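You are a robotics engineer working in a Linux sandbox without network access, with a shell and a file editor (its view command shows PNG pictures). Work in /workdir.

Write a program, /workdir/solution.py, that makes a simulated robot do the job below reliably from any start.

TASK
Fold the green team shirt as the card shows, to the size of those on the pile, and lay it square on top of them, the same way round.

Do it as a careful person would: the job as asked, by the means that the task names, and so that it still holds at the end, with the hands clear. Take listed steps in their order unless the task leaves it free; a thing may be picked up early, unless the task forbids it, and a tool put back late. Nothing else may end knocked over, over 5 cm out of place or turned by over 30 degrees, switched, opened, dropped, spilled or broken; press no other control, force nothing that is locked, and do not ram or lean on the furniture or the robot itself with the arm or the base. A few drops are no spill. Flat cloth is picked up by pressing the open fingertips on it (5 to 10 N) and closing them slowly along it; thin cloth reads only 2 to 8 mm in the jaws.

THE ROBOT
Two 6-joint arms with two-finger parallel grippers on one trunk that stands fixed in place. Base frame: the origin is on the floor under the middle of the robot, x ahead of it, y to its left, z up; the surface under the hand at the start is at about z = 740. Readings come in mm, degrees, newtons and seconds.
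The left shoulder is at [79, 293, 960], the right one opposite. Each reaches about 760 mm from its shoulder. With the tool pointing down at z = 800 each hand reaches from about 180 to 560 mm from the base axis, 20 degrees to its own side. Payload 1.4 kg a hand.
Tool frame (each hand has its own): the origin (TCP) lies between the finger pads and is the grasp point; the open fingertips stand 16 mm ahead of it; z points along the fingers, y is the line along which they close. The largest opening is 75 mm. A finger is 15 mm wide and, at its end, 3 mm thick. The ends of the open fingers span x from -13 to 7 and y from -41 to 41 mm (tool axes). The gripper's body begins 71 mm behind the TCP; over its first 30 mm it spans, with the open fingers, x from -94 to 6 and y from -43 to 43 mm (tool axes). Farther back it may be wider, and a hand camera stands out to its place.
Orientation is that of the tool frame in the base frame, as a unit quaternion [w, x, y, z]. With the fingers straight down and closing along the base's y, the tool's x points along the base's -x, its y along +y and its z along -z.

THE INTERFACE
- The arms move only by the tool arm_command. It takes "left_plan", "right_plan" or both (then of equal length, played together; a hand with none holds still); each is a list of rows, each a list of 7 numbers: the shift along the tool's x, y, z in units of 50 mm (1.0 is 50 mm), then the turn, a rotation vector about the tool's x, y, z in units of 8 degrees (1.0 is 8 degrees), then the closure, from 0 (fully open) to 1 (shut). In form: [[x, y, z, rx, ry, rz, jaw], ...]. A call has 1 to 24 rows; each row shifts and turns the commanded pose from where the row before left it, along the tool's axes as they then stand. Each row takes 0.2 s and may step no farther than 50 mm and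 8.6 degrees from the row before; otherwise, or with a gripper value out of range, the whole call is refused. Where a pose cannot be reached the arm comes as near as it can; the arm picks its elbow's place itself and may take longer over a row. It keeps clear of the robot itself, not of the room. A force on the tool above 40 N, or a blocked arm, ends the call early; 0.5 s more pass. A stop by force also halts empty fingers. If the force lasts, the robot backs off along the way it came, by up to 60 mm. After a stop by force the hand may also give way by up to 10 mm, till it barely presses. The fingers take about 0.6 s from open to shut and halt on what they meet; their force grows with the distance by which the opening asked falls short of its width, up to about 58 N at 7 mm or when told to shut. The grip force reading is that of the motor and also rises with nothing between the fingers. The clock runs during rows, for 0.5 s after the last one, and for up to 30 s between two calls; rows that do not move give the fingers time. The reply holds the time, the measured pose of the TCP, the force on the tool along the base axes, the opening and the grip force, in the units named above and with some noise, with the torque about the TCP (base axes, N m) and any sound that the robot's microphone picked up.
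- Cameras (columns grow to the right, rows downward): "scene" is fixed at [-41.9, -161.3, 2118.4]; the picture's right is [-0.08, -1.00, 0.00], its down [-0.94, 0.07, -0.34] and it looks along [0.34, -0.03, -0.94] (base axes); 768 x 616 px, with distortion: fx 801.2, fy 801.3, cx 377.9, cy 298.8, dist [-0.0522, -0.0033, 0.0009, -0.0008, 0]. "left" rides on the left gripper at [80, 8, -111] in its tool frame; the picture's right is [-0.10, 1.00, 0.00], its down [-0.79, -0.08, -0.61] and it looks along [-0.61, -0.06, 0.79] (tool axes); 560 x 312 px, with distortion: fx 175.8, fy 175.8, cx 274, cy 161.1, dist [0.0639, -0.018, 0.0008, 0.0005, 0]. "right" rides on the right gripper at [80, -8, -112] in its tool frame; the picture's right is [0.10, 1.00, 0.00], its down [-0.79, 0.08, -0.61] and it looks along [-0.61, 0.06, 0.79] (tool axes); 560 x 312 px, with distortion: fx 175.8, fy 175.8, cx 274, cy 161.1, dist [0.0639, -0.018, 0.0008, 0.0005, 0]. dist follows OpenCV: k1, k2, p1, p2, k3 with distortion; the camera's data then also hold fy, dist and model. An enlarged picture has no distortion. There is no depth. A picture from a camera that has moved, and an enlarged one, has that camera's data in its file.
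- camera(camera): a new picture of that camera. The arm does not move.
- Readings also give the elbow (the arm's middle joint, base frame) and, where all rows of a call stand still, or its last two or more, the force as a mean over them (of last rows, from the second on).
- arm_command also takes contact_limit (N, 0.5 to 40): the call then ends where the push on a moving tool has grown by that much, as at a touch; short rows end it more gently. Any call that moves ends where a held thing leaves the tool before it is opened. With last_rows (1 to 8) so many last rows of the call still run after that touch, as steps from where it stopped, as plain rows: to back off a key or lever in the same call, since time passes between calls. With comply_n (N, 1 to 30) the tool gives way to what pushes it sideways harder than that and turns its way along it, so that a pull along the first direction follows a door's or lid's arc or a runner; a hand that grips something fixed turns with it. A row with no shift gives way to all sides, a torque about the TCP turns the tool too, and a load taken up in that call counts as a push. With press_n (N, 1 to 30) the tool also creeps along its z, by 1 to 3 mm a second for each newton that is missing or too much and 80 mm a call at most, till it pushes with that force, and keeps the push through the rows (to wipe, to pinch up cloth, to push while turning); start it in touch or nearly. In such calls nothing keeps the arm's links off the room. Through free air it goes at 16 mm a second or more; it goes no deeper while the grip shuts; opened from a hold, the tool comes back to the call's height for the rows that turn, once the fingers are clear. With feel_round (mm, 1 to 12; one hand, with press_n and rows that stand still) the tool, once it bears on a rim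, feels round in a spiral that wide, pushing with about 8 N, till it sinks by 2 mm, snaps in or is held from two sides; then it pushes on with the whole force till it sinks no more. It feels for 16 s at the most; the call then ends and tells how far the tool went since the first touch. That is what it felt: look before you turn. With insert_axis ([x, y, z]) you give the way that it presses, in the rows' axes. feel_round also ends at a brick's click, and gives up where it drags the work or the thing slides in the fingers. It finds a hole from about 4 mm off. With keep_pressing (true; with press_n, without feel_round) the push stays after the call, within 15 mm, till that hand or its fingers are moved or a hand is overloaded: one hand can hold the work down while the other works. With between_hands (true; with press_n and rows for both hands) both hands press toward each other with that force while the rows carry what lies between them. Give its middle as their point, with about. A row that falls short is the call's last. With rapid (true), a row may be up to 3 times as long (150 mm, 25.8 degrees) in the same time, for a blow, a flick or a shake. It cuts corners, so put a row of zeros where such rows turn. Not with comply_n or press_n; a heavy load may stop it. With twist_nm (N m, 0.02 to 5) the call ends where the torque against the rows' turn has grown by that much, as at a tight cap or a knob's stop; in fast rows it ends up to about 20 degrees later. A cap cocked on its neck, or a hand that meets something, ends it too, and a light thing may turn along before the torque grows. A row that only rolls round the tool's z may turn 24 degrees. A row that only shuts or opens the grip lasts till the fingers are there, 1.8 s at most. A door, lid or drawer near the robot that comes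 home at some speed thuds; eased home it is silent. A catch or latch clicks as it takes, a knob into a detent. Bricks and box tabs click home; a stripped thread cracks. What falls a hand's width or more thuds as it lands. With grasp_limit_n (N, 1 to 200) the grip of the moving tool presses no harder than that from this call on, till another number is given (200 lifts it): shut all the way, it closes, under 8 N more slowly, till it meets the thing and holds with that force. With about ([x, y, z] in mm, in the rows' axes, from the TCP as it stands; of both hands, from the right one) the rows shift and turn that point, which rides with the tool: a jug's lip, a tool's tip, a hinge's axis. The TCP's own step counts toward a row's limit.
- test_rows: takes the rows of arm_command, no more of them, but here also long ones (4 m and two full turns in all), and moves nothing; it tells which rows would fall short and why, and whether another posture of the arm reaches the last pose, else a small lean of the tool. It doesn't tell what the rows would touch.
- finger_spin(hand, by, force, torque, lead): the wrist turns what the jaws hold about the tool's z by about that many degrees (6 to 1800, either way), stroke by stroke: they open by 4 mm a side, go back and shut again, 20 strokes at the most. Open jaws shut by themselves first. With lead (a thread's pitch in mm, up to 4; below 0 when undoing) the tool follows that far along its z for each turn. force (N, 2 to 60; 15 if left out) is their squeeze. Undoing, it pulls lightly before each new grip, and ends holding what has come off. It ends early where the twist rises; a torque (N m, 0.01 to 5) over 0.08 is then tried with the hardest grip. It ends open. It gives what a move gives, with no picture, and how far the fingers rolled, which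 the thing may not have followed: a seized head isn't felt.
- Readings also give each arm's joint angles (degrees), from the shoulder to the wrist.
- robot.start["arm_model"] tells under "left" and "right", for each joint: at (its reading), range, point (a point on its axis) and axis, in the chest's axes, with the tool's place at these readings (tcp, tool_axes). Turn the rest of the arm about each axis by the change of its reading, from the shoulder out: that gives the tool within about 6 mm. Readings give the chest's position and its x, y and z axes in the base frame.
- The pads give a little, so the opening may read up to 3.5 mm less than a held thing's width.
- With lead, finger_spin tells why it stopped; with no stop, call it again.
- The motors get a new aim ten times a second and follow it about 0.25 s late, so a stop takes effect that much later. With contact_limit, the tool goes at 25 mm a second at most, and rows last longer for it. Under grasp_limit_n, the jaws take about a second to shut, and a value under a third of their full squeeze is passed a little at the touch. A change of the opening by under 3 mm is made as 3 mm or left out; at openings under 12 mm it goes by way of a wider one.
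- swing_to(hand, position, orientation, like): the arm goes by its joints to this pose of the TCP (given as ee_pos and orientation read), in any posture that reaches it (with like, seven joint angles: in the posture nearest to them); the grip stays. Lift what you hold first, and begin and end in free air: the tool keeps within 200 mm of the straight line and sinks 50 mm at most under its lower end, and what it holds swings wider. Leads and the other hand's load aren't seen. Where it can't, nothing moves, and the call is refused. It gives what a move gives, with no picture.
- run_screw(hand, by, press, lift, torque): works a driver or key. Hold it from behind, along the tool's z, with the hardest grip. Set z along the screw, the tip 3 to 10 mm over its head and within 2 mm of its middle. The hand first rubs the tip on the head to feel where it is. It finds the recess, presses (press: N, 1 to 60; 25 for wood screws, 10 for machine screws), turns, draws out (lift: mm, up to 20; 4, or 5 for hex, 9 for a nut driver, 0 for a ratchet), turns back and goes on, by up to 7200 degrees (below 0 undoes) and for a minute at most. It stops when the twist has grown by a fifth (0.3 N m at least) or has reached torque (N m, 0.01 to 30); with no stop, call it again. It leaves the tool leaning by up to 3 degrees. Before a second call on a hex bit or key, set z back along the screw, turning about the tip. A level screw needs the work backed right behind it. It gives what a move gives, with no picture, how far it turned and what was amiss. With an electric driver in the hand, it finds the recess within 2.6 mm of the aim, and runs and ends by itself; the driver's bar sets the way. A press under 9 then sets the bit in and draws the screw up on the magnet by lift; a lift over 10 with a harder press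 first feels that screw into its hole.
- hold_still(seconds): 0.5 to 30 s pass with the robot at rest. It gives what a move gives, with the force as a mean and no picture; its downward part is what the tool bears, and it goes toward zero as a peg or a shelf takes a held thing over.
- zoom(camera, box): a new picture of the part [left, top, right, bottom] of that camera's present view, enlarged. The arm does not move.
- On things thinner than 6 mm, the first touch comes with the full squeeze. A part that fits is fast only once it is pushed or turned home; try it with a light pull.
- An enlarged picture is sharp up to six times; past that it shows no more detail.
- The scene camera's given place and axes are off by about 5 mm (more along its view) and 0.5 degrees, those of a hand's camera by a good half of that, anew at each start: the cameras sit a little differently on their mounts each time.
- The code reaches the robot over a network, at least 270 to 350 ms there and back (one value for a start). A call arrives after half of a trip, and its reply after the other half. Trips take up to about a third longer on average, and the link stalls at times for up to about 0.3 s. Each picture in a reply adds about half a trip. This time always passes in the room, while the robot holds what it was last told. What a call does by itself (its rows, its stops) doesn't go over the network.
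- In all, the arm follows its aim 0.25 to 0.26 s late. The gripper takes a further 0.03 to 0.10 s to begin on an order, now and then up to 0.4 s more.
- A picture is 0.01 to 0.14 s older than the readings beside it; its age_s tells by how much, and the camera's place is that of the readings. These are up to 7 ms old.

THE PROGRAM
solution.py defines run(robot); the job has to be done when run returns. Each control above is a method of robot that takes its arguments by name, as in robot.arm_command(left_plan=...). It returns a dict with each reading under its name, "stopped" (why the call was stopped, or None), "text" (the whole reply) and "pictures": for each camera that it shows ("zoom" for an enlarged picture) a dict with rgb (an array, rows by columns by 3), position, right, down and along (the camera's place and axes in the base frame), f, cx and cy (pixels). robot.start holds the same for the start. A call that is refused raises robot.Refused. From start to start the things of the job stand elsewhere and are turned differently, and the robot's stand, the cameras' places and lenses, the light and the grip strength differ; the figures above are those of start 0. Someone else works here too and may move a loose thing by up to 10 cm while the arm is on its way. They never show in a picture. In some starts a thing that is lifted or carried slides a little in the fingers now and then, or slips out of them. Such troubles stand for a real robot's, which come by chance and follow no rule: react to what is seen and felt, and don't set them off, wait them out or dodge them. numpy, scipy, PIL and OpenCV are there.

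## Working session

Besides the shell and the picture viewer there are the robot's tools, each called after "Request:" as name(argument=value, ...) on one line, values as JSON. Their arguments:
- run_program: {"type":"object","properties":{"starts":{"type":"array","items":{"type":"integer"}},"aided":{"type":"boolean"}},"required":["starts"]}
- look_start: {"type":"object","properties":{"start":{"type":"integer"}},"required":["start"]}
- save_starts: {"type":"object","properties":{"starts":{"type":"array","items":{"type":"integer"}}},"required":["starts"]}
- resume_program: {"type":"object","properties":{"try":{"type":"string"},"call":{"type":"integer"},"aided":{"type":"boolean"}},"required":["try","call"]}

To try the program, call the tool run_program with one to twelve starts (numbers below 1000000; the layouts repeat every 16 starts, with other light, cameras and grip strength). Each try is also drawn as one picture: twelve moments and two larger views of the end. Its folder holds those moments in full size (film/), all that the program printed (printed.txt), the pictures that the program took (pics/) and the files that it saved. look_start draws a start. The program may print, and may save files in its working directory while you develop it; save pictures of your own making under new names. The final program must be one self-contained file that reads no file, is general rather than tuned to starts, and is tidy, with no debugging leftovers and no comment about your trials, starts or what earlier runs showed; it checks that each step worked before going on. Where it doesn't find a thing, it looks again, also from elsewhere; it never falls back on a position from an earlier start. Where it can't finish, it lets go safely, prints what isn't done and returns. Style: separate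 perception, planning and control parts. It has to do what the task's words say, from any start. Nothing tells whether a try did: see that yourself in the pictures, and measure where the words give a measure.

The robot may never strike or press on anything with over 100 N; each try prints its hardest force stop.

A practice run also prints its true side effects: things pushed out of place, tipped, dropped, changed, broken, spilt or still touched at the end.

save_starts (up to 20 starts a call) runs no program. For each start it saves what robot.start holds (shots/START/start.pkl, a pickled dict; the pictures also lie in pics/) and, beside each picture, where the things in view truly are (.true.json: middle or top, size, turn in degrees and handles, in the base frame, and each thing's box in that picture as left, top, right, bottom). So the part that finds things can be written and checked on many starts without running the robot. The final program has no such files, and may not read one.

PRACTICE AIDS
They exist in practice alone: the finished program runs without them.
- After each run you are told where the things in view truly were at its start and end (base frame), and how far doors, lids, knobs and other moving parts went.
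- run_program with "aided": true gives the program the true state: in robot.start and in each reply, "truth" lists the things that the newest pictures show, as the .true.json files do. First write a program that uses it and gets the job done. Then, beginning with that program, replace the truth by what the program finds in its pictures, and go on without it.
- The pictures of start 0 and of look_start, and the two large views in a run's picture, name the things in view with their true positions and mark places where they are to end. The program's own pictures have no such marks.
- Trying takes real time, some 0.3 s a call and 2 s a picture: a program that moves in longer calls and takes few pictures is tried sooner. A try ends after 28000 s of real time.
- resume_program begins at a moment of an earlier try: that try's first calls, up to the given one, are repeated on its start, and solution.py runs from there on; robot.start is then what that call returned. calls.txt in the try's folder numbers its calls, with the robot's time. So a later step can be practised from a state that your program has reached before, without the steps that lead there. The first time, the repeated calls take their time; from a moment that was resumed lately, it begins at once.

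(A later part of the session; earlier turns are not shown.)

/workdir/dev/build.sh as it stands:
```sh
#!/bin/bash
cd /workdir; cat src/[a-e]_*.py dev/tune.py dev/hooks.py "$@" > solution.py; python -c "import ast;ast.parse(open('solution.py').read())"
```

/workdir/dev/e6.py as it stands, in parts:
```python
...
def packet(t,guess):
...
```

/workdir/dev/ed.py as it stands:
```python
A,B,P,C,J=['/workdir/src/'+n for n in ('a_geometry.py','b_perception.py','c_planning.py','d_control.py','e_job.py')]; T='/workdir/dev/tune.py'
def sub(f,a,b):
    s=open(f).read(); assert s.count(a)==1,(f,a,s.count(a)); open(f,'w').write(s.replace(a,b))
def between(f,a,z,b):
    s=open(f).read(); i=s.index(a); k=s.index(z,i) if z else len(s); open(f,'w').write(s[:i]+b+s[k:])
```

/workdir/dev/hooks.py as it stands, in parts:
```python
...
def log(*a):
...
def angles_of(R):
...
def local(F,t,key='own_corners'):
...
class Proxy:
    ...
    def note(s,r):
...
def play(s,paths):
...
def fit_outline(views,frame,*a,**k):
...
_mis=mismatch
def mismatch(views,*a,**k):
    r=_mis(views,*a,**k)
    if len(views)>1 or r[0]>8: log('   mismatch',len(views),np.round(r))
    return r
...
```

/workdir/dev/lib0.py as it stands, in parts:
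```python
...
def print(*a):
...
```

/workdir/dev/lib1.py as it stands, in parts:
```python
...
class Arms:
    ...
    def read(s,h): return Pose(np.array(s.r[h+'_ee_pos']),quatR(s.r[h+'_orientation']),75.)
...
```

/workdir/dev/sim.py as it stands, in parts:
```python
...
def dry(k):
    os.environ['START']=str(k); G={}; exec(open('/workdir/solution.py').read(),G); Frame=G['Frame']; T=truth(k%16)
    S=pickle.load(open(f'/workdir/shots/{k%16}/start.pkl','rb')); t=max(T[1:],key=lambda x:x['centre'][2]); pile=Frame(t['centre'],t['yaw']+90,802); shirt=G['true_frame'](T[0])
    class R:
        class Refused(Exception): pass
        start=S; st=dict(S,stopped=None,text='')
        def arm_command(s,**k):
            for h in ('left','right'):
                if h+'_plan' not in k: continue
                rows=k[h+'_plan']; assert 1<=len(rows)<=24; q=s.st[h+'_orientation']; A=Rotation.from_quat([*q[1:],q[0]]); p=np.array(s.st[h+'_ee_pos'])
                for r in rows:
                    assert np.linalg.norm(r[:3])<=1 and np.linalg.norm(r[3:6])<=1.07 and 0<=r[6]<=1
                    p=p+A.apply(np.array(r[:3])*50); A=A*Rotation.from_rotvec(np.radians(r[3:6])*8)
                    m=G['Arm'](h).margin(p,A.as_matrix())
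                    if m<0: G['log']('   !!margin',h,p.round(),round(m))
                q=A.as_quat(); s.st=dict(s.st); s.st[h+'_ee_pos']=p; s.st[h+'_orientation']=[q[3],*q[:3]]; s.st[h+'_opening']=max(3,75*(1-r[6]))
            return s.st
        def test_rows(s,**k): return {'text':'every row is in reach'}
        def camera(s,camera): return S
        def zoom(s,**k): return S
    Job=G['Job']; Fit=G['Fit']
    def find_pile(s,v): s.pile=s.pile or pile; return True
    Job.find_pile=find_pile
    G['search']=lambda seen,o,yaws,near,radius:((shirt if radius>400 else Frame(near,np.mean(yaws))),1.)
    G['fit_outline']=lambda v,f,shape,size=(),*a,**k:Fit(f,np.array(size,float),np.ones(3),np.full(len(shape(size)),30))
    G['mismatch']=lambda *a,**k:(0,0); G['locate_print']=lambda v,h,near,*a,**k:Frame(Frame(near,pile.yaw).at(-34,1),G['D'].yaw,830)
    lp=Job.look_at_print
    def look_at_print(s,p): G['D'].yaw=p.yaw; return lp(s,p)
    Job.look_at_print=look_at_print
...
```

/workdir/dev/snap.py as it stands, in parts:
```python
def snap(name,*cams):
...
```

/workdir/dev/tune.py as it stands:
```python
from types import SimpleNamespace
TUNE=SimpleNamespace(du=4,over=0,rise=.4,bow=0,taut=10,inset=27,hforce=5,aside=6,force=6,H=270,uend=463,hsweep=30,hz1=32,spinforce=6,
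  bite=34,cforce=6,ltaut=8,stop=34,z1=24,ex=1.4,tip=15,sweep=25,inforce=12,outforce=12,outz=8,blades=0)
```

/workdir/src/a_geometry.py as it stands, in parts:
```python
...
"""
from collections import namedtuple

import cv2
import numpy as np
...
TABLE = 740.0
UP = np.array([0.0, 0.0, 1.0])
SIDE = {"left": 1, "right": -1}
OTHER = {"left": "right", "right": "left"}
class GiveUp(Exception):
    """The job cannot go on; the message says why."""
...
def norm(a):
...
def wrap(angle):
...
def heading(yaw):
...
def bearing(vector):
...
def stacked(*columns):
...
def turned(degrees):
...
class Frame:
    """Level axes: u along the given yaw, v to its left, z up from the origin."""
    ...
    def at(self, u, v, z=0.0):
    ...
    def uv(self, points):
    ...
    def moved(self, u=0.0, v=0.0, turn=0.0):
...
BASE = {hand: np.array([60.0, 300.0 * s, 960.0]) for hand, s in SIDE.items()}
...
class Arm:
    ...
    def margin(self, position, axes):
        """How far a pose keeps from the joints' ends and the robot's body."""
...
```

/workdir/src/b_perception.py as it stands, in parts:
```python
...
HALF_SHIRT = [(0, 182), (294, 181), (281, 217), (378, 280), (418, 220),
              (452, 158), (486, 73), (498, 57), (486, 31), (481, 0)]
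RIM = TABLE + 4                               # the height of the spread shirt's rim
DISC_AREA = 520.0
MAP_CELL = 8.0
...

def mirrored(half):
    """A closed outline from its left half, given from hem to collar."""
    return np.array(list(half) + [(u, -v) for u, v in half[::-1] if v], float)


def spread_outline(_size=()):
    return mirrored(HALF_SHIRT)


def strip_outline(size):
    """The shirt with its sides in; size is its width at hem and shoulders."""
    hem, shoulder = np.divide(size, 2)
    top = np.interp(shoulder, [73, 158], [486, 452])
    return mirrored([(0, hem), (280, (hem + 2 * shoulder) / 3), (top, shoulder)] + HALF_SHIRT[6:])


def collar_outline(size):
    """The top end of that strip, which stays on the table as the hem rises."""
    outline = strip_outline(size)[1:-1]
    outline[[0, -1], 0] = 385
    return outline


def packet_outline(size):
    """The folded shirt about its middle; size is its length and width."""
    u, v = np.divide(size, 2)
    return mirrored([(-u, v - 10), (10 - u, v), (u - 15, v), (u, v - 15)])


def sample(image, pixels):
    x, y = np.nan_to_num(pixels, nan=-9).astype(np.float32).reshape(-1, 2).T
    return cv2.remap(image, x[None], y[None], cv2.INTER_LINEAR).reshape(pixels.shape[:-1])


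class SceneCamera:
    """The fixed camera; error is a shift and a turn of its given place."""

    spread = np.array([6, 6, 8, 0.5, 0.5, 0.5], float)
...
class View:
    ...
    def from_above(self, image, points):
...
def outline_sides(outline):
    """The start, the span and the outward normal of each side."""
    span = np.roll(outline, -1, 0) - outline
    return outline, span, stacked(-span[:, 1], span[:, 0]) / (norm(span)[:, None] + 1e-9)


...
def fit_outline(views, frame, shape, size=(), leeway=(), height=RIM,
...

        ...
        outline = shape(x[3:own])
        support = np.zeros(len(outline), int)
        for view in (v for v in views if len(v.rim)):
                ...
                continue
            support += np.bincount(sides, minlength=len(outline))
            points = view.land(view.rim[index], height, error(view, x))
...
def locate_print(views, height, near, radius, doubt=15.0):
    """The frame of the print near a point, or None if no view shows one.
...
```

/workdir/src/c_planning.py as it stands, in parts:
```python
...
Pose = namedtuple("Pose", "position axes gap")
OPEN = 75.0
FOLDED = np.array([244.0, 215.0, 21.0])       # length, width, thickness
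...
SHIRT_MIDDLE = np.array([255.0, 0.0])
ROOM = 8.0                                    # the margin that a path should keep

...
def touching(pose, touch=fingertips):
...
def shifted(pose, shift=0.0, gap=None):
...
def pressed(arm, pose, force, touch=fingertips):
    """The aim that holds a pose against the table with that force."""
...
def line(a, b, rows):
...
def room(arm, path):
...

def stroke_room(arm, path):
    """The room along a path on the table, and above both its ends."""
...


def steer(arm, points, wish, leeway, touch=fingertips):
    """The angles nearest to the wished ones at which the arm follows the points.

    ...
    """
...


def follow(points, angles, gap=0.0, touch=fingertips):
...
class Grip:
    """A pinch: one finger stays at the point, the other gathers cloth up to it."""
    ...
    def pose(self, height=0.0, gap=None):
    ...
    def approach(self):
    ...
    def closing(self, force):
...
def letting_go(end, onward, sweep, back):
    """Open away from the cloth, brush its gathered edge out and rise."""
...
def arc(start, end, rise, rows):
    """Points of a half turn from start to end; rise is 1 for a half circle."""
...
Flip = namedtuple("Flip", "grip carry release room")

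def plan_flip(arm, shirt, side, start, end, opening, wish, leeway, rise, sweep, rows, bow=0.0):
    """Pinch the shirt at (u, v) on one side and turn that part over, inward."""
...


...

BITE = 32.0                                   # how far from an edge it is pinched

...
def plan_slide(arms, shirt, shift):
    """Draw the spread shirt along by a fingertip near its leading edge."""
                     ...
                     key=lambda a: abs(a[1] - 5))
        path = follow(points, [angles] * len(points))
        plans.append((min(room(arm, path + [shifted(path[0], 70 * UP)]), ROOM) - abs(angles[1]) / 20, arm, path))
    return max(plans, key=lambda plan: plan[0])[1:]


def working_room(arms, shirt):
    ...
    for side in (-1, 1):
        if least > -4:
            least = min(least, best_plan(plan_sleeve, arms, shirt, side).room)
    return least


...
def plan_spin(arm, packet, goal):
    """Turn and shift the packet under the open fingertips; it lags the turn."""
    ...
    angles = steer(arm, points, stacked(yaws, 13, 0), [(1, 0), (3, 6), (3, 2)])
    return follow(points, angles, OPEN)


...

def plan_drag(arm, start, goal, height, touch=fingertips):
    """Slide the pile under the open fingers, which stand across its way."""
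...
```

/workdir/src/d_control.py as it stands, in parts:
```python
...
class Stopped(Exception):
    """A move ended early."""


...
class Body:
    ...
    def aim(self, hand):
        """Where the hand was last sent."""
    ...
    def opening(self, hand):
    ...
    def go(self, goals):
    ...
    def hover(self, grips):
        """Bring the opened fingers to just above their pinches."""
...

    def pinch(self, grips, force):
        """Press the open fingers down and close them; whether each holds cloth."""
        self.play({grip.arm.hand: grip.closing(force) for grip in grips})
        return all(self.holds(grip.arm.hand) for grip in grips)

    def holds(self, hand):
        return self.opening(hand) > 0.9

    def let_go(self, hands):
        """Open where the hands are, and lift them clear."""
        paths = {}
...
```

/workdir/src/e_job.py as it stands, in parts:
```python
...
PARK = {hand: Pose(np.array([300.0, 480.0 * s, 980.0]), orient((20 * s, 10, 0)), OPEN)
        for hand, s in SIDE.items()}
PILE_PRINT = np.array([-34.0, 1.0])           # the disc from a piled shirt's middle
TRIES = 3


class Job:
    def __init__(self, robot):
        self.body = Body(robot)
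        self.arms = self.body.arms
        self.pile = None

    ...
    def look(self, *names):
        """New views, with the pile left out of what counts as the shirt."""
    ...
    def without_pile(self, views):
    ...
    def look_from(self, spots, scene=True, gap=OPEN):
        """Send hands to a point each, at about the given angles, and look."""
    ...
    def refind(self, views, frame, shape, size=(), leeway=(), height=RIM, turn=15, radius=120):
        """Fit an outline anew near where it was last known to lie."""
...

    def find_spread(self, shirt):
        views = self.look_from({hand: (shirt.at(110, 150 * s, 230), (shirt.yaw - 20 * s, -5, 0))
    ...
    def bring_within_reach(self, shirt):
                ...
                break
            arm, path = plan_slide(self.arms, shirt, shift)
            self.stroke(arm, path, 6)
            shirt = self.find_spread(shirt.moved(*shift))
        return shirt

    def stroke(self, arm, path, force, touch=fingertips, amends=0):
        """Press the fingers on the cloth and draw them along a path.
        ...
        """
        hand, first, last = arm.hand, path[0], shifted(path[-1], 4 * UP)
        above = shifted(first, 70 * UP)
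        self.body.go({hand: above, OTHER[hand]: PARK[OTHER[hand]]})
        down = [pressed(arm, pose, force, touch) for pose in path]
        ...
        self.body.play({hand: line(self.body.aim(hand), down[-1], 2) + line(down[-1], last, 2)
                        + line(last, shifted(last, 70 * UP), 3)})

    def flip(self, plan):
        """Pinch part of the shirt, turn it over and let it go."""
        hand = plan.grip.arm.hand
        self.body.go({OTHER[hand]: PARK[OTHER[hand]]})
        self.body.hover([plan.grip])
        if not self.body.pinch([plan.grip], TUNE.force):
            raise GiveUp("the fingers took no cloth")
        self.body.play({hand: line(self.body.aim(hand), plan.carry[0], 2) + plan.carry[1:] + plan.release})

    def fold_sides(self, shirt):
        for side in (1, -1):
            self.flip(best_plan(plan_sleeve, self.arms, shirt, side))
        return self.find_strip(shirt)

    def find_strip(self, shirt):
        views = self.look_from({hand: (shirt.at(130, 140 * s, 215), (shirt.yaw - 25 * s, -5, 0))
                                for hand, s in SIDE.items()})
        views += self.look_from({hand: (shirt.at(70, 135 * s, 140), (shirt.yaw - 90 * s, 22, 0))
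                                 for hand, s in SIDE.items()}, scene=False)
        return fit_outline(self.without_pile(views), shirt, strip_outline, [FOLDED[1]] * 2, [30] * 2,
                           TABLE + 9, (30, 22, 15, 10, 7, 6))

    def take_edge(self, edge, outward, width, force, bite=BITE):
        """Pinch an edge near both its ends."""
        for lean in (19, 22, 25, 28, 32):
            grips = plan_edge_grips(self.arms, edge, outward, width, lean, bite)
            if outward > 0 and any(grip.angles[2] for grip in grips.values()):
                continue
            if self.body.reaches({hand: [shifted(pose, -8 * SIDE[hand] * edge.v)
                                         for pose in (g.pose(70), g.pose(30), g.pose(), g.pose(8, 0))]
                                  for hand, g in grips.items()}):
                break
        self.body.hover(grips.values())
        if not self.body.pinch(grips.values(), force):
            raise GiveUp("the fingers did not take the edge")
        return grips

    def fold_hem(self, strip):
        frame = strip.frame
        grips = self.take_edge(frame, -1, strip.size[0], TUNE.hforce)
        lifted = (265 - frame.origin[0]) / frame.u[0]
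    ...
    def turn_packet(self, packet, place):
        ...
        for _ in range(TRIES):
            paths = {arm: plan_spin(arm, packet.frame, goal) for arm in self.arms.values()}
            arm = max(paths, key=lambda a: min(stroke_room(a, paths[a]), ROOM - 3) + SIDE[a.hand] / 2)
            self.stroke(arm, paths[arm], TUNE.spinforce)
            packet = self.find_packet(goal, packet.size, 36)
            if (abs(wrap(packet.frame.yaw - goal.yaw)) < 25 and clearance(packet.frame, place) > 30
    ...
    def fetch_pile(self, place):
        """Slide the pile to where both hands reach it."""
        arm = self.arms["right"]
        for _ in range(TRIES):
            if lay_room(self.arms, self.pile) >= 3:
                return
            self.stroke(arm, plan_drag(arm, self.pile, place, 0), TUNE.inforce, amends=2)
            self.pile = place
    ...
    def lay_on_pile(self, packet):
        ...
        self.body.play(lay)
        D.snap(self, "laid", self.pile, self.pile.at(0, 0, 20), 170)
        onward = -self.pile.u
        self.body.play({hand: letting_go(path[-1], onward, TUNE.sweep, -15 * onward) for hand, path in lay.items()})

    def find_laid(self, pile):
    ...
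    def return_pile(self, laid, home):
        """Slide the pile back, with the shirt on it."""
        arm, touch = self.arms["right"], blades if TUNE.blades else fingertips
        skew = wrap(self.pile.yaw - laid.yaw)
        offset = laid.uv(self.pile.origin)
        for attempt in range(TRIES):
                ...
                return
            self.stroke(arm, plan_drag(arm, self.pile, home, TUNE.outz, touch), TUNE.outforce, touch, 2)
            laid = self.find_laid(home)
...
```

View /tmp/a.png

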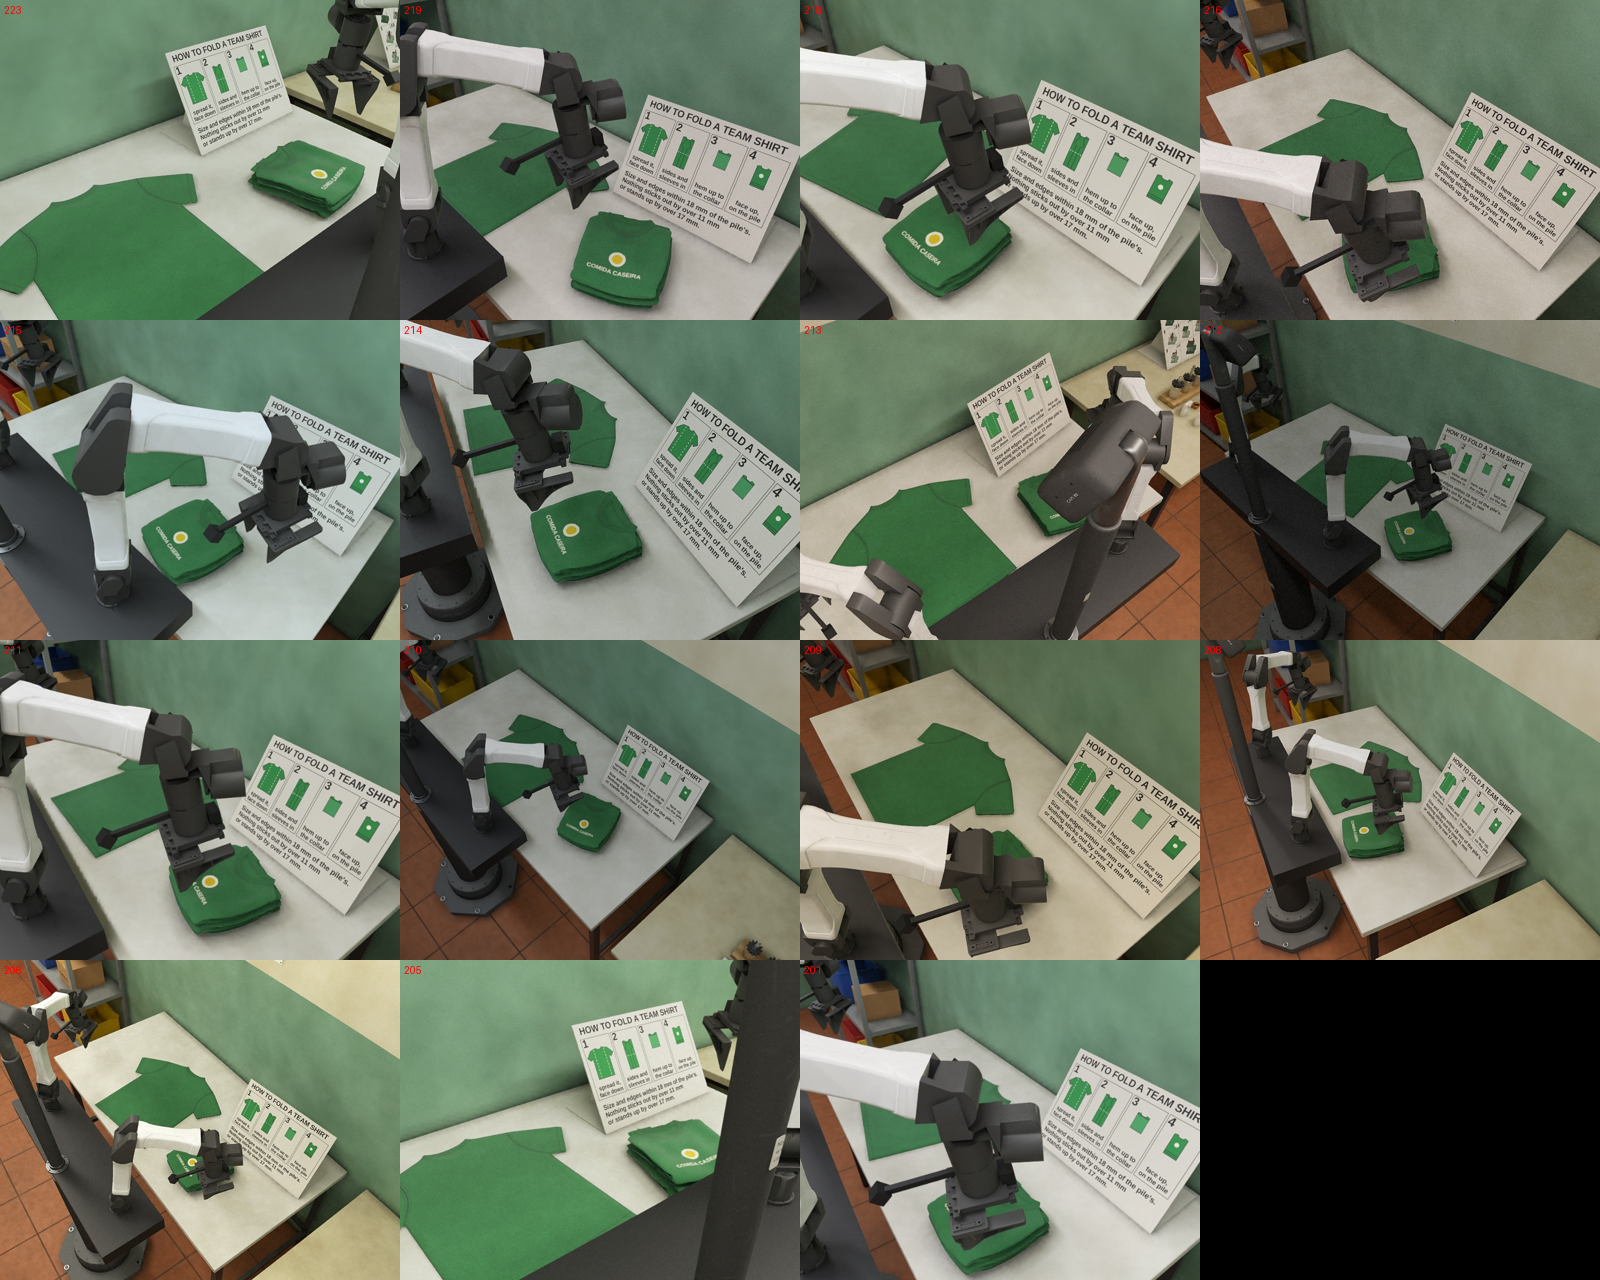

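```bash
cd /workdir && cp -r src old/src016 && cat > /tmp/e.py <<'E'
exec(open('/workdir/dev/ed.py').read())
between(B,'RIM = TABLE + 4','DISC_AREA','''CUFF = np.array([359.0, 231.0])               # where a sleeve is pinched
RIM = TABLE + 4                               # the height of the spread shirt's rim
''')
between(B,'def mirrored(half):','def packet_outline','''def mirrored(half):
    """A closed outline from its left half, given from hem to collar."""
    return np.array(list(half) + [(u, -v) for u, v in half[::-1] if v] + half[:1], float)


def spread_outline(_size=()):
    return mirrored(HALF_SHIRT)


def flank_outline(side):
    """One side of the spread shirt, from the middle of the hem past the collar."""
    return np.r_[[(0, 0)], spread_outline()[:13]][::side] * [1, side]


def sleeve_outline(side, swing):
    """One sleeve and the collar; swing is the sleeve's shift (u, v) and its turn."""
    outline = spread_outline()[2:13]
    outline[:3] = Frame(CUFF + swing[:2], swing[2]).at(*(outline[:3] - CUFF).T)[:, :2]
    outline[3] += 0.35 * np.asarray(swing[:2])
    return outline[::side] * [1, side]


def strip_outline(size):
    """The shirt with its sides in; size is its width at hem, waist and shoulders."""
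    hem, waist, shoulder = np.divide(size, 2)
    top = np.interp(shoulder, [73, 158], [486, 452])
    return mirrored([(0, hem), (240, waist), (top, shoulder)] + HALF_SHIRT[6:])


def collar_outline(size):
    """The top end of that strip, which stays on the table as the hem rises."""
    outline = strip_outline(size)[1:-2]
    outline[[0, -1]] += 0.6 * (outline[[1, -2]] - outline[[0, -1]])
    return outline


''')
sub(B,'''    span = np.roll(outline, -1, 0) - outline
    return outline, span,''','''    span = np.diff(outline, axis=0)
    return outline[:-1], span,''')
sub(B,'support = np.zeros(len(outline), int)','support = np.zeros(len(outline) - 1, int)')
sub(B,'minlength=len(outline))','minlength=len(support))')
sub(B,'''def mismatch(views''','''def covered(views, frame, corner, size):
    """The share of a patch of the table that the views show under cloth."""
    u, v = np.meshgrid(*np.linspace(corner, np.add(corner, size), 8).T)
    cloth, table = (sum(view.from_above(getattr(view, kind).astype(np.float32), frame.at(u, v, 3)).sum()
                        for view in views) for kind in ("cloth", "table"))
    return (cloth + 1) / (cloth + table + 2)


def mismatch(views''')

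between(P,'def plan_flip(','BITE = 32','''def plan_flip(arm, shirt, side, start, end, opening, first, last, leeway, rise, sweep, rows):
    """Pinch the shirt at (u, v) on one side and turn that part over, inward.

    first and last are the wished angles of the hand at the two ends.
    """
    inward = -side * shirt.v
    here, there = shirt.at(start[0], side * start[1]), shirt.at(end[0], side * end[1], end[2])
    angles, = steer(arm, here - inward * opening / 2, first, leeway[:2] + [(1, 0)])
    last, = steer(arm, there + inward * (sweep + 12), np.add(last, [first[0] - angles[0], 0, 0]), leeway)
    grip = Grip(arm, here, -inward, angles, opening)
    carry = follow(arc(here + 8 * UP, there, rise, rows), np.linspace(angles, last, rows + 1))
    outward = heading(bearing(there - BASE[arm.hand]))
    back = -35 * outward * (norm(there - BASE[arm.hand]) > 500)
    release = letting_go(carry[-1], inward, sweep, back)
    return Flip(grip, carry, release, room(arm, grip.approach() + [grip.pose()] + carry + release))


def plan_corner(arm, shirt, side, _size=()):
    """Take the shirt's side near the hem and lay it in."""
    return plan_flip(arm, shirt, side, (TUNE.cu, 158), (TUNE.cu, TUNE.cv, 14), 44, (shirt.yaw, -6, 0),
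                     (shirt.yaw, -6, 20 * side), [(6, 5), (6, 5), (8, 4)], TUNE.crise, 22, 10)


def plan_sleeve(arm, shirt, side, swing=SWING):
    """Take a sleeve by its cuff and lay it across, the shirt's side with it."""
    return plan_flip(arm, shirt, side, CUFF + swing[:2], (CUFF[0] + TUNE.du, TUNE.sv, 18), 46,
                     (shirt.yaw + (25 + swing[2]) * side, 8, 0), (shirt.yaw - 25 * side, 8, 20 * side),
                     [(5, 7), (8, 6), (8, 6)], TUNE.rise, 35, 16)


def best_plan(planner, arms, shirt, side, *size):
    """The plan for the arm on that side, or for the other if it has more room."""
    near, far = (planner(arms[hand], shirt, side, *size) for hand in list(SIDE)[::side])
    return near if near.room >= min(far.room, ROOM - 2) else far


''')
sub(P,'''ROOM = 8.0 ''','''SWING = np.array([-28.0, -22.0, 12.0])        # of a sleeve, as the corner below it goes in
ROOM = 8.0 ''')
sub(P,'''        if least > -4:
            least = min(least, best_plan(plan_sleeve, arms, shirt, side).room)''','''        for planner in (plan_corner, plan_sleeve):
            if least > -4:
                least = min(least, best_plan(planner, arms, shirt, side).room)''')
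between(P,'def plan_drag(',None,'''def plan_drag(arm, start, goal, height, touch=blades):
    """Slide the pile under the open fingers, which lie across its way."""
    rows = int(norm(goal.origin - start.origin) / 16) + 4
    share = np.linspace(0, 1, rows)
    share = (share + (1 - np.cos(np.pi * share)) / 2) / 2
    points = start.at(0, 0, height) + share[:, None] * (goal.origin - start.origin)
    swing = bearing(points - BASE[arm.hand]).mean()
    across = np.clip(wrap(2 * (bearing(goal.origin - start.origin) - swing)) / 2, -70, 70)
    plans = []
    for yaw in np.arange(-90, 91, 10):
        wish = stacked(swing + yaw + wrap(goal.yaw - start.yaw) * (share - 0.5), -39.5 * (touch is blades), 0)
        angles = steer(arm, points, wish, [(1, 0), (4, 6 * (touch is fingertips)), (1, 0)], touch)
        path = follow(points, angles, OPEN, touch)
        plans.append((min(stroke_room(arm, path), ROOM) - abs(np.sin(np.radians(yaw - across))), path))
    return max(plans, key=lambda plan: plan[0])[1]
''')

sub(C,'''    def pinch(self, grips, force):
        """Press the open fingers down and close them; whether each holds cloth."""
        self.play({grip.arm.hand: grip.closing(force) for grip in grips})
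        return all(self.holds(grip.arm.hand) for grip in grips)

    def holds(self, hand):
        return self.opening(hand) > 0.9
''','''    def pinch(self, grips, force):
        """Press the open fingers down and close them on the cloth."""
        self.play({grip.arm.hand: grip.closing(force) for grip in grips})
        self.check_hold(grip.arm.hand for grip in grips)

    def check_hold(self, hands):
        for hand in hands:
            if self.opening(hand) < 0.9:
                raise Stopped("the %s hand holds no cloth" % hand)
''')
sub(C,'"""A move ended early."""','"""A move ended early, or the fingers are empty."""')
sub(A,'from collections import namedtuple\n','from collections import namedtuple\nfrom contextlib import contextmanager\n')
sub(C,'''    def let_go(self, hands):''','''    @contextmanager
    def attempt(self):
        """Let go if what is done within is stopped, so that it can be tried anew."""
        try:
            yield
        except Stopped as trouble:
            print("Letting go:", trouble)
            self.let_go(SIDE)

    def let_go(self, hands):''')

between(J,'    def find_spread(','    # Steps','''    def look_over(self, shirt, u):
        """Views from above both sides of the shirt, so far from its hem."""
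        return self.without_pile(self.look_from(
            {hand: (shirt.at(u, 150 * s, 220), (shirt.yaw - 20 * s, -5, 0)) for hand, s in SIDE.items()}))

    def find_spread(self, shirt):
        return self.refind(self.look_over(shirt, 110), shirt, spread_outline).frame

''')
between(J,'    def flip(self, plan):','    def take_edge(','''    def flip(self, plan):
        """Pinch part of the shirt, turn it over and let it go."""
        hand = plan.grip.arm.hand
        with self.body.attempt():
            self.body.go({OTHER[hand]: PARK[OTHER[hand]]})
            self.body.hover([plan.grip])
            self.body.pinch([plan.grip], TUNE.force)
            self.body.play({hand: line(self.body.aim(hand), plan.carry[0], 2) + plan.carry[1:] + plan.release})

    def fold_in(self, shirt, part):
        """Turn a part of the shirt in on both sides, looking again after each."""
        for attempt in range(2 + TRIES):
            views = self.look_over(shirt, part.station + 10 * attempt)
            cover = {s: covered(views, shirt, np.multiply(part.patch, [1, s]), (35, 25 * s)) for s in (1, -1)}
            log("   cover", cover)
            out = [s for s in (1, -1) if cover[s] > 0.3]
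            if not out:
                return shirt
            side = out[0]
            fit = fit_outline(views, shirt, lambda size: part.outline(side, size), part.size, part.leeway,
                              gates=(25, 20, 14, 9, 6, 4, 4))
            D.note(fit)
            if fit.doubt.max() < 6:
                shirt = fit.frame
                self.flip(best_plan(part.planner, self.arms, shirt, side, fit.size))
        raise GiveUp("the %s did not go in" % part.name)

    def fold_sides(self, shirt):
        for part in PARTS:
            shirt = self.fold_in(shirt, part)
        return self.find_strip(shirt)

    def find_strip(self, shirt):
        views = self.look_from({hand: (shirt.at(130, 140 * s, 215), (shirt.yaw - 25 * s, -5, 0))
                                for hand, s in SIDE.items()})
        D.snap(self, "strip", shirt, shirt.at(240, 0), 290)
        views += self.look_from({hand: (shirt.at(70, 135 * s, 140), (shirt.yaw - 90 * s, 22, 0))
                                 for hand, s in SIDE.items()}, scene=False)
        return fit_outline(self.without_pile(views), shirt, strip_outline, [FOLDED[1]] * 3, [30] * 3,
                           TABLE + 9, (30, 22, 15, 10, 7, 6))

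''')
sub(B,'def flank_outline(side):','def flank_outline(side, _size=()):')
sub(J,'TRIES = 3\n','''TRIES = 3

# What goes in on each side: station is the u from which it is looked at, and
# patch a place (u, v) that it covers as long as it lies out.
Part = namedtuple("Part", "name station patch outline size leeway planner")
PARTS = [Part("corners", 100, (12, 145), flank_outline, (), (), plan_corner),
         Part("sleeves", 260, (300, 170), sleeve_outline, SWING, (20, 20, 8), plan_sleeve)]
''')
sub(J,'''        if not self.body.pinch(grips.values(), force):
            raise GiveUp("the fingers did not take the edge")
''','''        self.body.pinch(grips.values(), force)
''')
sub(J,'plan_drag(arm, self.pile, place, 0), TUNE.inforce, amends=2)','plan_drag(arm, self.pile, place, 0, touch), TUNE.inforce, touch, 2)')
sub(J,'''        arm = self.arms["right"]
        for _ in range(TRIES):
            if lay_room''','''        arm, touch = self.arms["right"], blades if TUNE.blades else fingertips
        for _ in range(TRIES):
            if lay_room''')
sub(J,'''        arm, touch = self.arms["right"], blades if TUNE.blades else fingertips
        skew''','''        arm, touch = self.arms["right"], blades
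        skew''')
sub(J,'''        D.snap(self, "laid", self.pile, self.pile.at(0, 0, 20), 170)
''','''        D.snap(self, "laid", self.pile, self.pile.at(0, 0, 20), 170)
        mark = locate_print(self.body.look("scene", *SIDE), self.pile.origin[2] + 25, self.pile.origin, 150, 8)
        log("   held print", mark and (self.pile.uv(mark.moved(*-PILE_PRINT).origin), wrap(mark.yaw - self.pile.yaw), mark.origin[2]))
''')
open(T,'w').write('''from types import SimpleNamespace
TUNE=SimpleNamespace(du=4,sv=-8,rise=.4,cu=70,cv=20,crise=.7,taut=10,inset=25,hforce=5,aside=0,force=6,H=270,uend=453,hsweep=30,hz1=32,spinforce=6,
  bite=36,cforce=6,ltaut=6,stop=21,z1=24,ex=1.6,tip=15,sweep=25,inforce=16,outforce=18,outz=8,blades=1)
''')
s=open('/workdir/dev/hooks.py').read()
s+='''def _note(fit):
    if D.truth: log('    true own',local(fit.frame,D.truth))
D.note=_note
'''
open('/workdir/dev/hooks.py','w').write(s)
E
python /tmp/e.py && cat > dev/x2.py <<'E'
KEYS='cu cv sv crise blades outforce'.split()
PLAN={0:(20,35,-8,.7,1,18),1:(20,20,-16,.7,1,18),2:(20,5,-4,.5,1,18),3:(70,35,-16,.7,1,18),
4:(70,20,-8,.7,1,18),5:(70,5,-4,.5,1,18),6:(120,35,-8,.7,1,14),7:(120,20,-4,.5,1,14),
8:(120,5,-8,.7,1,22),10:(45,20,-8,.5,0,22),11:(70,20,-4,.5,1,18),15:(45,20,-16,.7,0,14)}
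_v=PLAN.get(START%16,PLAN[4]); TUNE.__dict__.update(zip(KEYS,_v)); log('VARIANT',_v)
E
sed -i "s/G\['mismatch'\]=lambda/cnt=[0]\n    def cov(v,f,c,s):\n        cnt[0]+=1; return [1,1,0,1,0,0][(cnt[0]-1)%6]\n    G['covered']=cov; G['mismatch']=lambda/" dev/sim.py && dev/build.sh dev/x2.py && time python dev/sim.py 0 1 2 3 4 5 6 7 8 9 10 11 12 14 15; grep -E '====|!!|room=-|Error|room=[0-3] ' /tmp/dry/log.txt | cut -c1-150 | head -70
```

```text
==== start 0
  c44 t=0.0 rt=1 right n=20 room=3 at=[256.  69. 819.] [  0. -12. -12.] err=[ 0. -0.  0.] F=[-0.7, -0.1, -0.1] op=30.0
==== start 1
==== start 2
  c147 t=0.0 rt=3 right n=3 room=2 at=[ 412. -571.  763.] [ 90. -28.   9.] err=[0. 0. 0.] F=[-0.2, -0.9, -0.4] op=75.0
==== start 3
  c1 t=0.0 rt=0 left n=5 room=2 at=[310. 240. 990.] [-15.   0.   0.] err=[ 0.  0. -0.] F=[-0.6, 0.1, -0.6] op=75.0
==== start 4
==== start 5
==== start 6
  c44 t=0.0 rt=1 right n=20 room=3 at=[344.  51. 818.] [ -6.  -0. -12.] err=[ 0. -0.  0.] F=[-0.6, 0.8, -0.1] op=30.0
==== start 7
==== start 8
==== start 9
==== start 10
==== start 11
  c41 t=0.0 rt=1 right n=12 room=3 at=[311. 120. 786.] [-6. -6.  0.] err=[0. 0. 0.] F=[0.1, 0.9, 1.0] op=44.0
  c64 t=0.0 rt=2 left n=26 room=3 at=[556. -92. 823.] [-40.  48.  20.] err=[-0.  0.  0.] F=[-0.2, -0.4, 0.9] op=30.0
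   !!margin right [ 353. -244.  894.] -3
  c118 t=0.0 rt=3 right n=7 room=-3 at=[ 353. -244.  894.] [ 58. -40.  -0.] err=[ 0.  0. -0.] F=[0.1, 0.9, 1.0] op=75.0
   !!margin right [ 353. -250.  899.] -2
   !!margin right [ 354. -257.  904.] -1
   !!margin right [ 354. -263.  908.] 0
  c119 t=0.0 rt=3 right n=14 room=-2 at=[ 370. -306.  969.] [98. 18. -0.] err=[ 0.  0. -0.] F=[0.1, 0.9, 1.0] op=75.0
  c144 t=0.0 rt=3 right n=14 room=1 at=[ 361. -248.  898.] [ 68. -40.  -0.] err=[ 0.  0. -0.] F=[0.1, 0.9, 1.0] op=75.0
   !!margin right [ 352. -565.  760.] -1
   !!margin right [ 352. -572.  758.] -3
   !!margin right [ 352. -572.  758.] -3
  c146 t=0.0 rt=3 right n=33 room=-3 at=[ 352. -572.  758.] [ 91. -26.  10.] err=[ 0.  0. -0.] F=[0.1, 0.9, 1.0] op=75.0
   !!margin right [ 366. -586.  758.] -4
   !!margin right [ 380. -599.  758.] -5
   !!margin right [ 395. -613.  758.] -6
  c147 t=0.0 rt=3 right n=3 room=-6 at=[ 395. -613.  758.] [ 91. -26.  10.] err=[ 0.  0. -0.] F=[0.1, 0.9, 1.0] op=75.0
   !!margin right [ 373. -592.  758.] -4
   !!margin right [ 352. -572.  758.] -3
   !!margin right [ 371. -591.  795.] -3
   !!margin right [ 391. -610.  832.] -3
   !!margin right [ 391. -610.  855.] -3
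   !!margin right [ 391. -610.  878.] -3
   !!margin right [ 391. -610.  902.] -3
  c148 t=0.0 rt=3 right n=7 room=-4 at=[ 391. -610.  902.] [ 88. -40.  -0.] err=[ 0.  0. -0.] F=[0.1, 0.9, 1.0] op=75.0
==== start 12
==== start 14
==== start 15
real	0m38.598s
user	0m36.788s
sys	0m1.273s
```

```bash
cd /workdir && cat > /tmp/e.py <<'E'
exec(open('/workdir/dev/ed.py').read())
between(P,'def stroke_room(','def steer(','''def raised(arm, pose):
    """The pose lifted clear of the cloth, and tipped as far as the arm needs."""
    tips = np.arange(-12, 13, 4)
    position, axes = pose.position + 70 * UP, pose.axes @ turned(stacked(0, tips, 0))
    cost = abs(tips) + 10 * np.maximum(ROOM - arm.margin(position, axes), 0)
    return Pose(position, axes[cost.argmin()], pose.gap)


Stroke = namedtuple("Stroke", "arm path force touch room")


def plan_stroke(arm, points, angles, force, gap=OPEN, touch=fingertips):
    """Press the fingers on the cloth and draw them along these points."""
    path = follow(points, angles, gap, touch)
    ends = [path[0], path[-1]]
    ends = [raised(arm, pose) for pose in ends] + [pressed(arm, pose, force, touch) for pose in ends]
    return Stroke(arm, path, force, touch, min(room(arm, path + ends), ROOM))


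''')
sub(P,'''        path = follow(points, [angles] * len(points))
        plans.append((min(room(arm, path + [shifted(path[0], 70 * UP)]), ROOM) - abs(angles[1]) / 20, arm, path))
    return max(plans, key=lambda plan: plan[0])[1:]''','''        plans.append((plan_stroke(arm, points, [angles] * len(points), 6, gap=0.0), abs(angles[1])))
    return max(plans, key=lambda plan: plan[0].room - plan[1] / 20)[0]''')
sub(P,'''    return follow(points, angles, OPEN)
''','''    return plan_stroke(arm, points, angles, TUNE.spinforce)
''')
between(P,'def plan_drag(',None,'''def plan_drag(arm, start, goal, height, force, touch=blades):
    """Slide the pile under the open fingers, which lie across its way if they can."""
    share = np.linspace(0, 1, int(norm(goal.origin - start.origin) / 16) + 4)
    share = (share + (1 - np.cos(np.pi * share)) / 2) / 2
    way, turn = goal.origin - start.origin, wrap(goal.yaw - start.yaw)
    swing = bearing(start.origin + way / 2 - BASE[arm.hand])
    plans = []
    for offset in (0, 30, -30):
        points = start.at(0, offset, height) + share[:, None] * way
        for yaw in swing + np.arange(-90, 91, 10):
            angles = stacked(yaw + turn * (share - 0.5), -39.5 * (touch is blades), 0)
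            askew = abs(np.sin(np.radians(yaw - bearing(way))))
            plans.append((plan_stroke(arm, points, angles, force, touch=touch), 2 * askew + abs(offset) / 15))
    return max(plans, key=lambda plan: plan[0].room - plan[1])[0]
''')
sub(J,'''            arm, path = plan_slide(self.arms, shirt, shift)
            self.stroke(arm, path, 6)
''','''            self.stroke(plan_slide(self.arms, shirt, shift))
''')
sub(J,'''    def stroke(self, arm, path, force, touch=fingertips, amends=0):''','''    def stroke(self, plan, amends=0):''')
sub(J,'''        hand, first, last = arm.hand, path[0], shifted(path[-1], 4 * UP)
        above = shifted(first, 70 * UP)
''','''        arm, path, force, touch, _ = plan
        hand, first, last = arm.hand, path[0], shifted(path[-1], 4 * UP)
        above = raised(arm, first)
''')
sub(J,'line(last, shifted(last, 70 * UP), 3)})','line(last, raised(arm, last), 3)})')
sub(J,'''            paths = {arm: plan_spin(arm, packet.frame, goal) for arm in self.arms.values()}
            arm = max(paths, key=lambda a: min(stroke_room(a, paths[a]), ROOM - 3) + SIDE[a.hand] / 2)
            self.stroke(arm, paths[arm], TUNE.spinforce)
''','''            left, right = (plan_spin(arm, packet.frame, goal) for arm in self.arms.values())
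            self.stroke(left if left.room > min(right.room, ROOM - 3) - 1 else right)
''')
sub(J,'self.stroke(arm, plan_drag(arm, self.pile, place, 0, touch), TUNE.inforce, touch, 2)','self.stroke(plan_drag(arm, self.pile, place, 0, TUNE.inforce, touch), 2)')
sub(J,'self.stroke(arm, plan_drag(arm, self.pile, home, TUNE.outz, touch), TUNE.outforce, touch, 2)','self.stroke(plan_drag(arm, self.pile, home, TUNE.outz, TUNE.outforce), 2)')
sub(J,'''        arm, touch = self.arms["right"], blades
        skew''','''        arm = self.arms["right"]
        skew''')
E
python /tmp/e.py; cat >> dev/hooks.py <<'E'
_drag=plan_drag
def plan_drag(arm,a,b,*r):
    p=_drag(arm,a,b,*r); log('   drag',a,'->',b,'room',round(p.room),'angles',angles_of(p.path[0].axes),'at',a.uv(touching(p.path[0],p.touch))); return p
E
dev/build.sh dev/x2.py && time python dev/sim.py 0 1 2 3 4 5 6 7 8 9 10 11 12 14 15; grep -E '====|!!|room=-|Error|room=[0-3] |drag' /tmp/dry/log.txt | cut -c1-150 | head -80
```

```text
==== start 0
  c44 t=0.0 rt=1 right n=20 room=3 at=[256.  69. 819.] [  0. -12. -12.] err=[ 0. -0.  0.] F=[-0.7, -0.1, -0.1] op=30.0
   drag x 334, y -324, turned -13.0 -> x 380, y -160, turned -13.0 room 8 angles [ 71.1 -39.5   0. ] at [0. 0.]
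   drag x 380, y -160, turned -13.0 -> x 334, y -324, turned -13.0 room 8 angles [ 81.1 -39.5   0. ] at [0. 0.]
==== start 1
   drag x 454, y -311, turned 3.0 -> x 380, y -200, turned 3.0 room 8 angles [-62.9 -39.5   0. ] at [0. 0.]
   drag x 380, y -200, turned 3.0 -> x 454, y -311, turned 3.0 room 8 angles [-72.9 -39.5   0. ] at [0. 0.]
==== start 2
   drag x 411, y -517, turned 21.0 -> x 380, y -200, turned 8.0 room 8 angles [ 76.6 -39.5   0. ] at [0. 0.]
   drag x 380, y -200, turned 8.0 -> x 411, y -517, turned 21.0 room 8 angles [ 63.6 -39.5   0. ] at [0. 0.]
==== start 3
  c1 t=0.0 rt=0 left n=5 room=2 at=[310. 240. 990.] [-15.   0.   0.] err=[ 0.  0. -0.] F=[-0.6, 0.1, -0.6] op=75.0
   drag x 461, y -420, turned -12.0 -> x 380, y -160, turned -12.0 room 8 angles [-88.4 -39.5   0. ] at [0. 0.]
   drag x 380, y -160, turned -12.0 -> x 461, y -420, turned -12.0 room 8 angles [-88.4 -39.5   0. ] at [0. 0.]
==== start 4
   drag x 355, y -439, turned -29.0 -> x 380, y -160, turned -13.0 room 8 angles [ 72.1 -39.5   0. ] at [0. 0.]
   drag x 380, y -160, turned -13.0 -> x 355, y -439, turned -29.0 room 8 angles [ 88.1 -39.5   0. ] at [0. 0.]
==== start 5
   drag x 323, y -308, turned -10.0 -> x 380, y -160, turned -10.0 room 8 angles [ 72.8 -39.5   0. ] at [-0. -0.]
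   drag x 380, y -160, turned -10.0 -> x 323, y -308, turned -10.0 room 8 angles [ 72.8 -39.5   0. ] at [-0. -0.]
==== start 6
  c44 t=0.0 rt=1 right n=20 room=3 at=[344.  51. 818.] [ -6.  -0. -12.] err=[ 0. -0.  0.] F=[-0.6, 0.8, -0.1] op=30.0
   drag x 406, y -473, turned -1.0 -> x 360, y -200, turned -1.0 room 8 angles [-86.4 -39.5   0. ] at [0. 0.]
   drag x 360, y -200, turned -1.0 -> x 406, y -473, turned -1.0 room 8 angles [-96.4 -39.5   0. ] at [0. 0.]
==== start 7
   drag x 320, y -271, turned -11.0 -> x 380, y -160, turned -11.0 room 8 angles [ 76.2 -39.5   0. ] at [0. 0.]
   drag x 380, y -160, turned -11.0 -> x 320, y -271, turned -11.0 room 8 angles [ 76.2 -39.5   0. ] at [0. 0.]
==== start 8
   drag x 434, y -356, turned -22.0 -> x 380, y -160, turned -13.0 room 8 angles [-87.6 -39.5   0. ] at [0. 0.]
   drag x 380, y -160, turned -13.0 -> x 434, y -356, turned -22.0 room 8 angles [-68.6 -39.5   0. ] at [0. 0.]
==== start 9
   drag x 418, y -345, turned 1.0 -> x 360, y -200, turned 1.0 room 8 angles [-65.2 -39.5   0. ] at [0. 0.]
   drag x 360, y -200, turned 1.0 -> x 418, y -345, turned 1.0 room 8 angles [-65.2 -39.5   0. ] at [0. 0.]
==== start 10
   drag x 361, y -353, turned 2.0 -> x 360, y -200, turned 2.0 room 8 angles [94.5 -0.   0. ] at [0. 0.]
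   drag x 360, y -200, turned 2.0 -> x 361, y -353, turned 2.0 room 8 angles [-85.5 -39.5   0. ] at [0. 0.]
==== start 11
  c41 t=0.0 rt=1 right n=12 room=3 at=[311. 120. 786.] [-6. -6.  0.] err=[0. 0. 0.] F=[0.1, 0.9, 1.0] op=44.0
  c64 t=0.0 rt=2 left n=26 room=3 at=[556. -92. 823.] [-40.  48.  20.] err=[-0.  0.  0.] F=[-0.2, -0.4, 0.9] op=30.0
   drag x 393, y -559, turned 28.0 -> x 380, y -200, turned 8.0 room 8 angles [ 76.3 -39.5   0. ] at [0. 0.]
   drag x 380, y -200, turned 8.0 -> x 393, y -559, turned 28.0 room 6 angles [ 56.3 -39.5   0. ] at [0. 0.]
==== start 12
   drag x 331, y -337, turned -2.0 -> x 360, y -200, turned -2.0 room 8 angles [ 76.3 -39.5   0. ] at [0. 0.]
   drag x 360, y -200, turned -2.0 -> x 331, y -337, turned -2.0 room 8 angles [ 76.3 -39.5   0. ] at [0. 0.]
==== start 14
   drag x 439, y -268, turned -6.0 -> x 380, y -180, turned -6.0 room 8 angles [-57.7 -39.5  -0. ] at [0. 0.]
   drag x 380, y -180, turned -6.0 -> x 439, y -268, turned -6.0 room 8 angles [-57.7 -39.5  -0. ] at [0. 0.]
==== start 15
   drag x 361, y -452, turned 11.0 -> x 380, y -200, turned 8.0 room 8 angles [-93.3  -0.    0. ] at [0. 0.]
   drag x 380, y -200, turned 8.0 -> x 361, y -452, turned 11.0 room 8 angles [-96.3 -39.5   0. ] at [0. 0.]
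real	0m43.198s
user	0m41.282s
sys	0m1.395s
```

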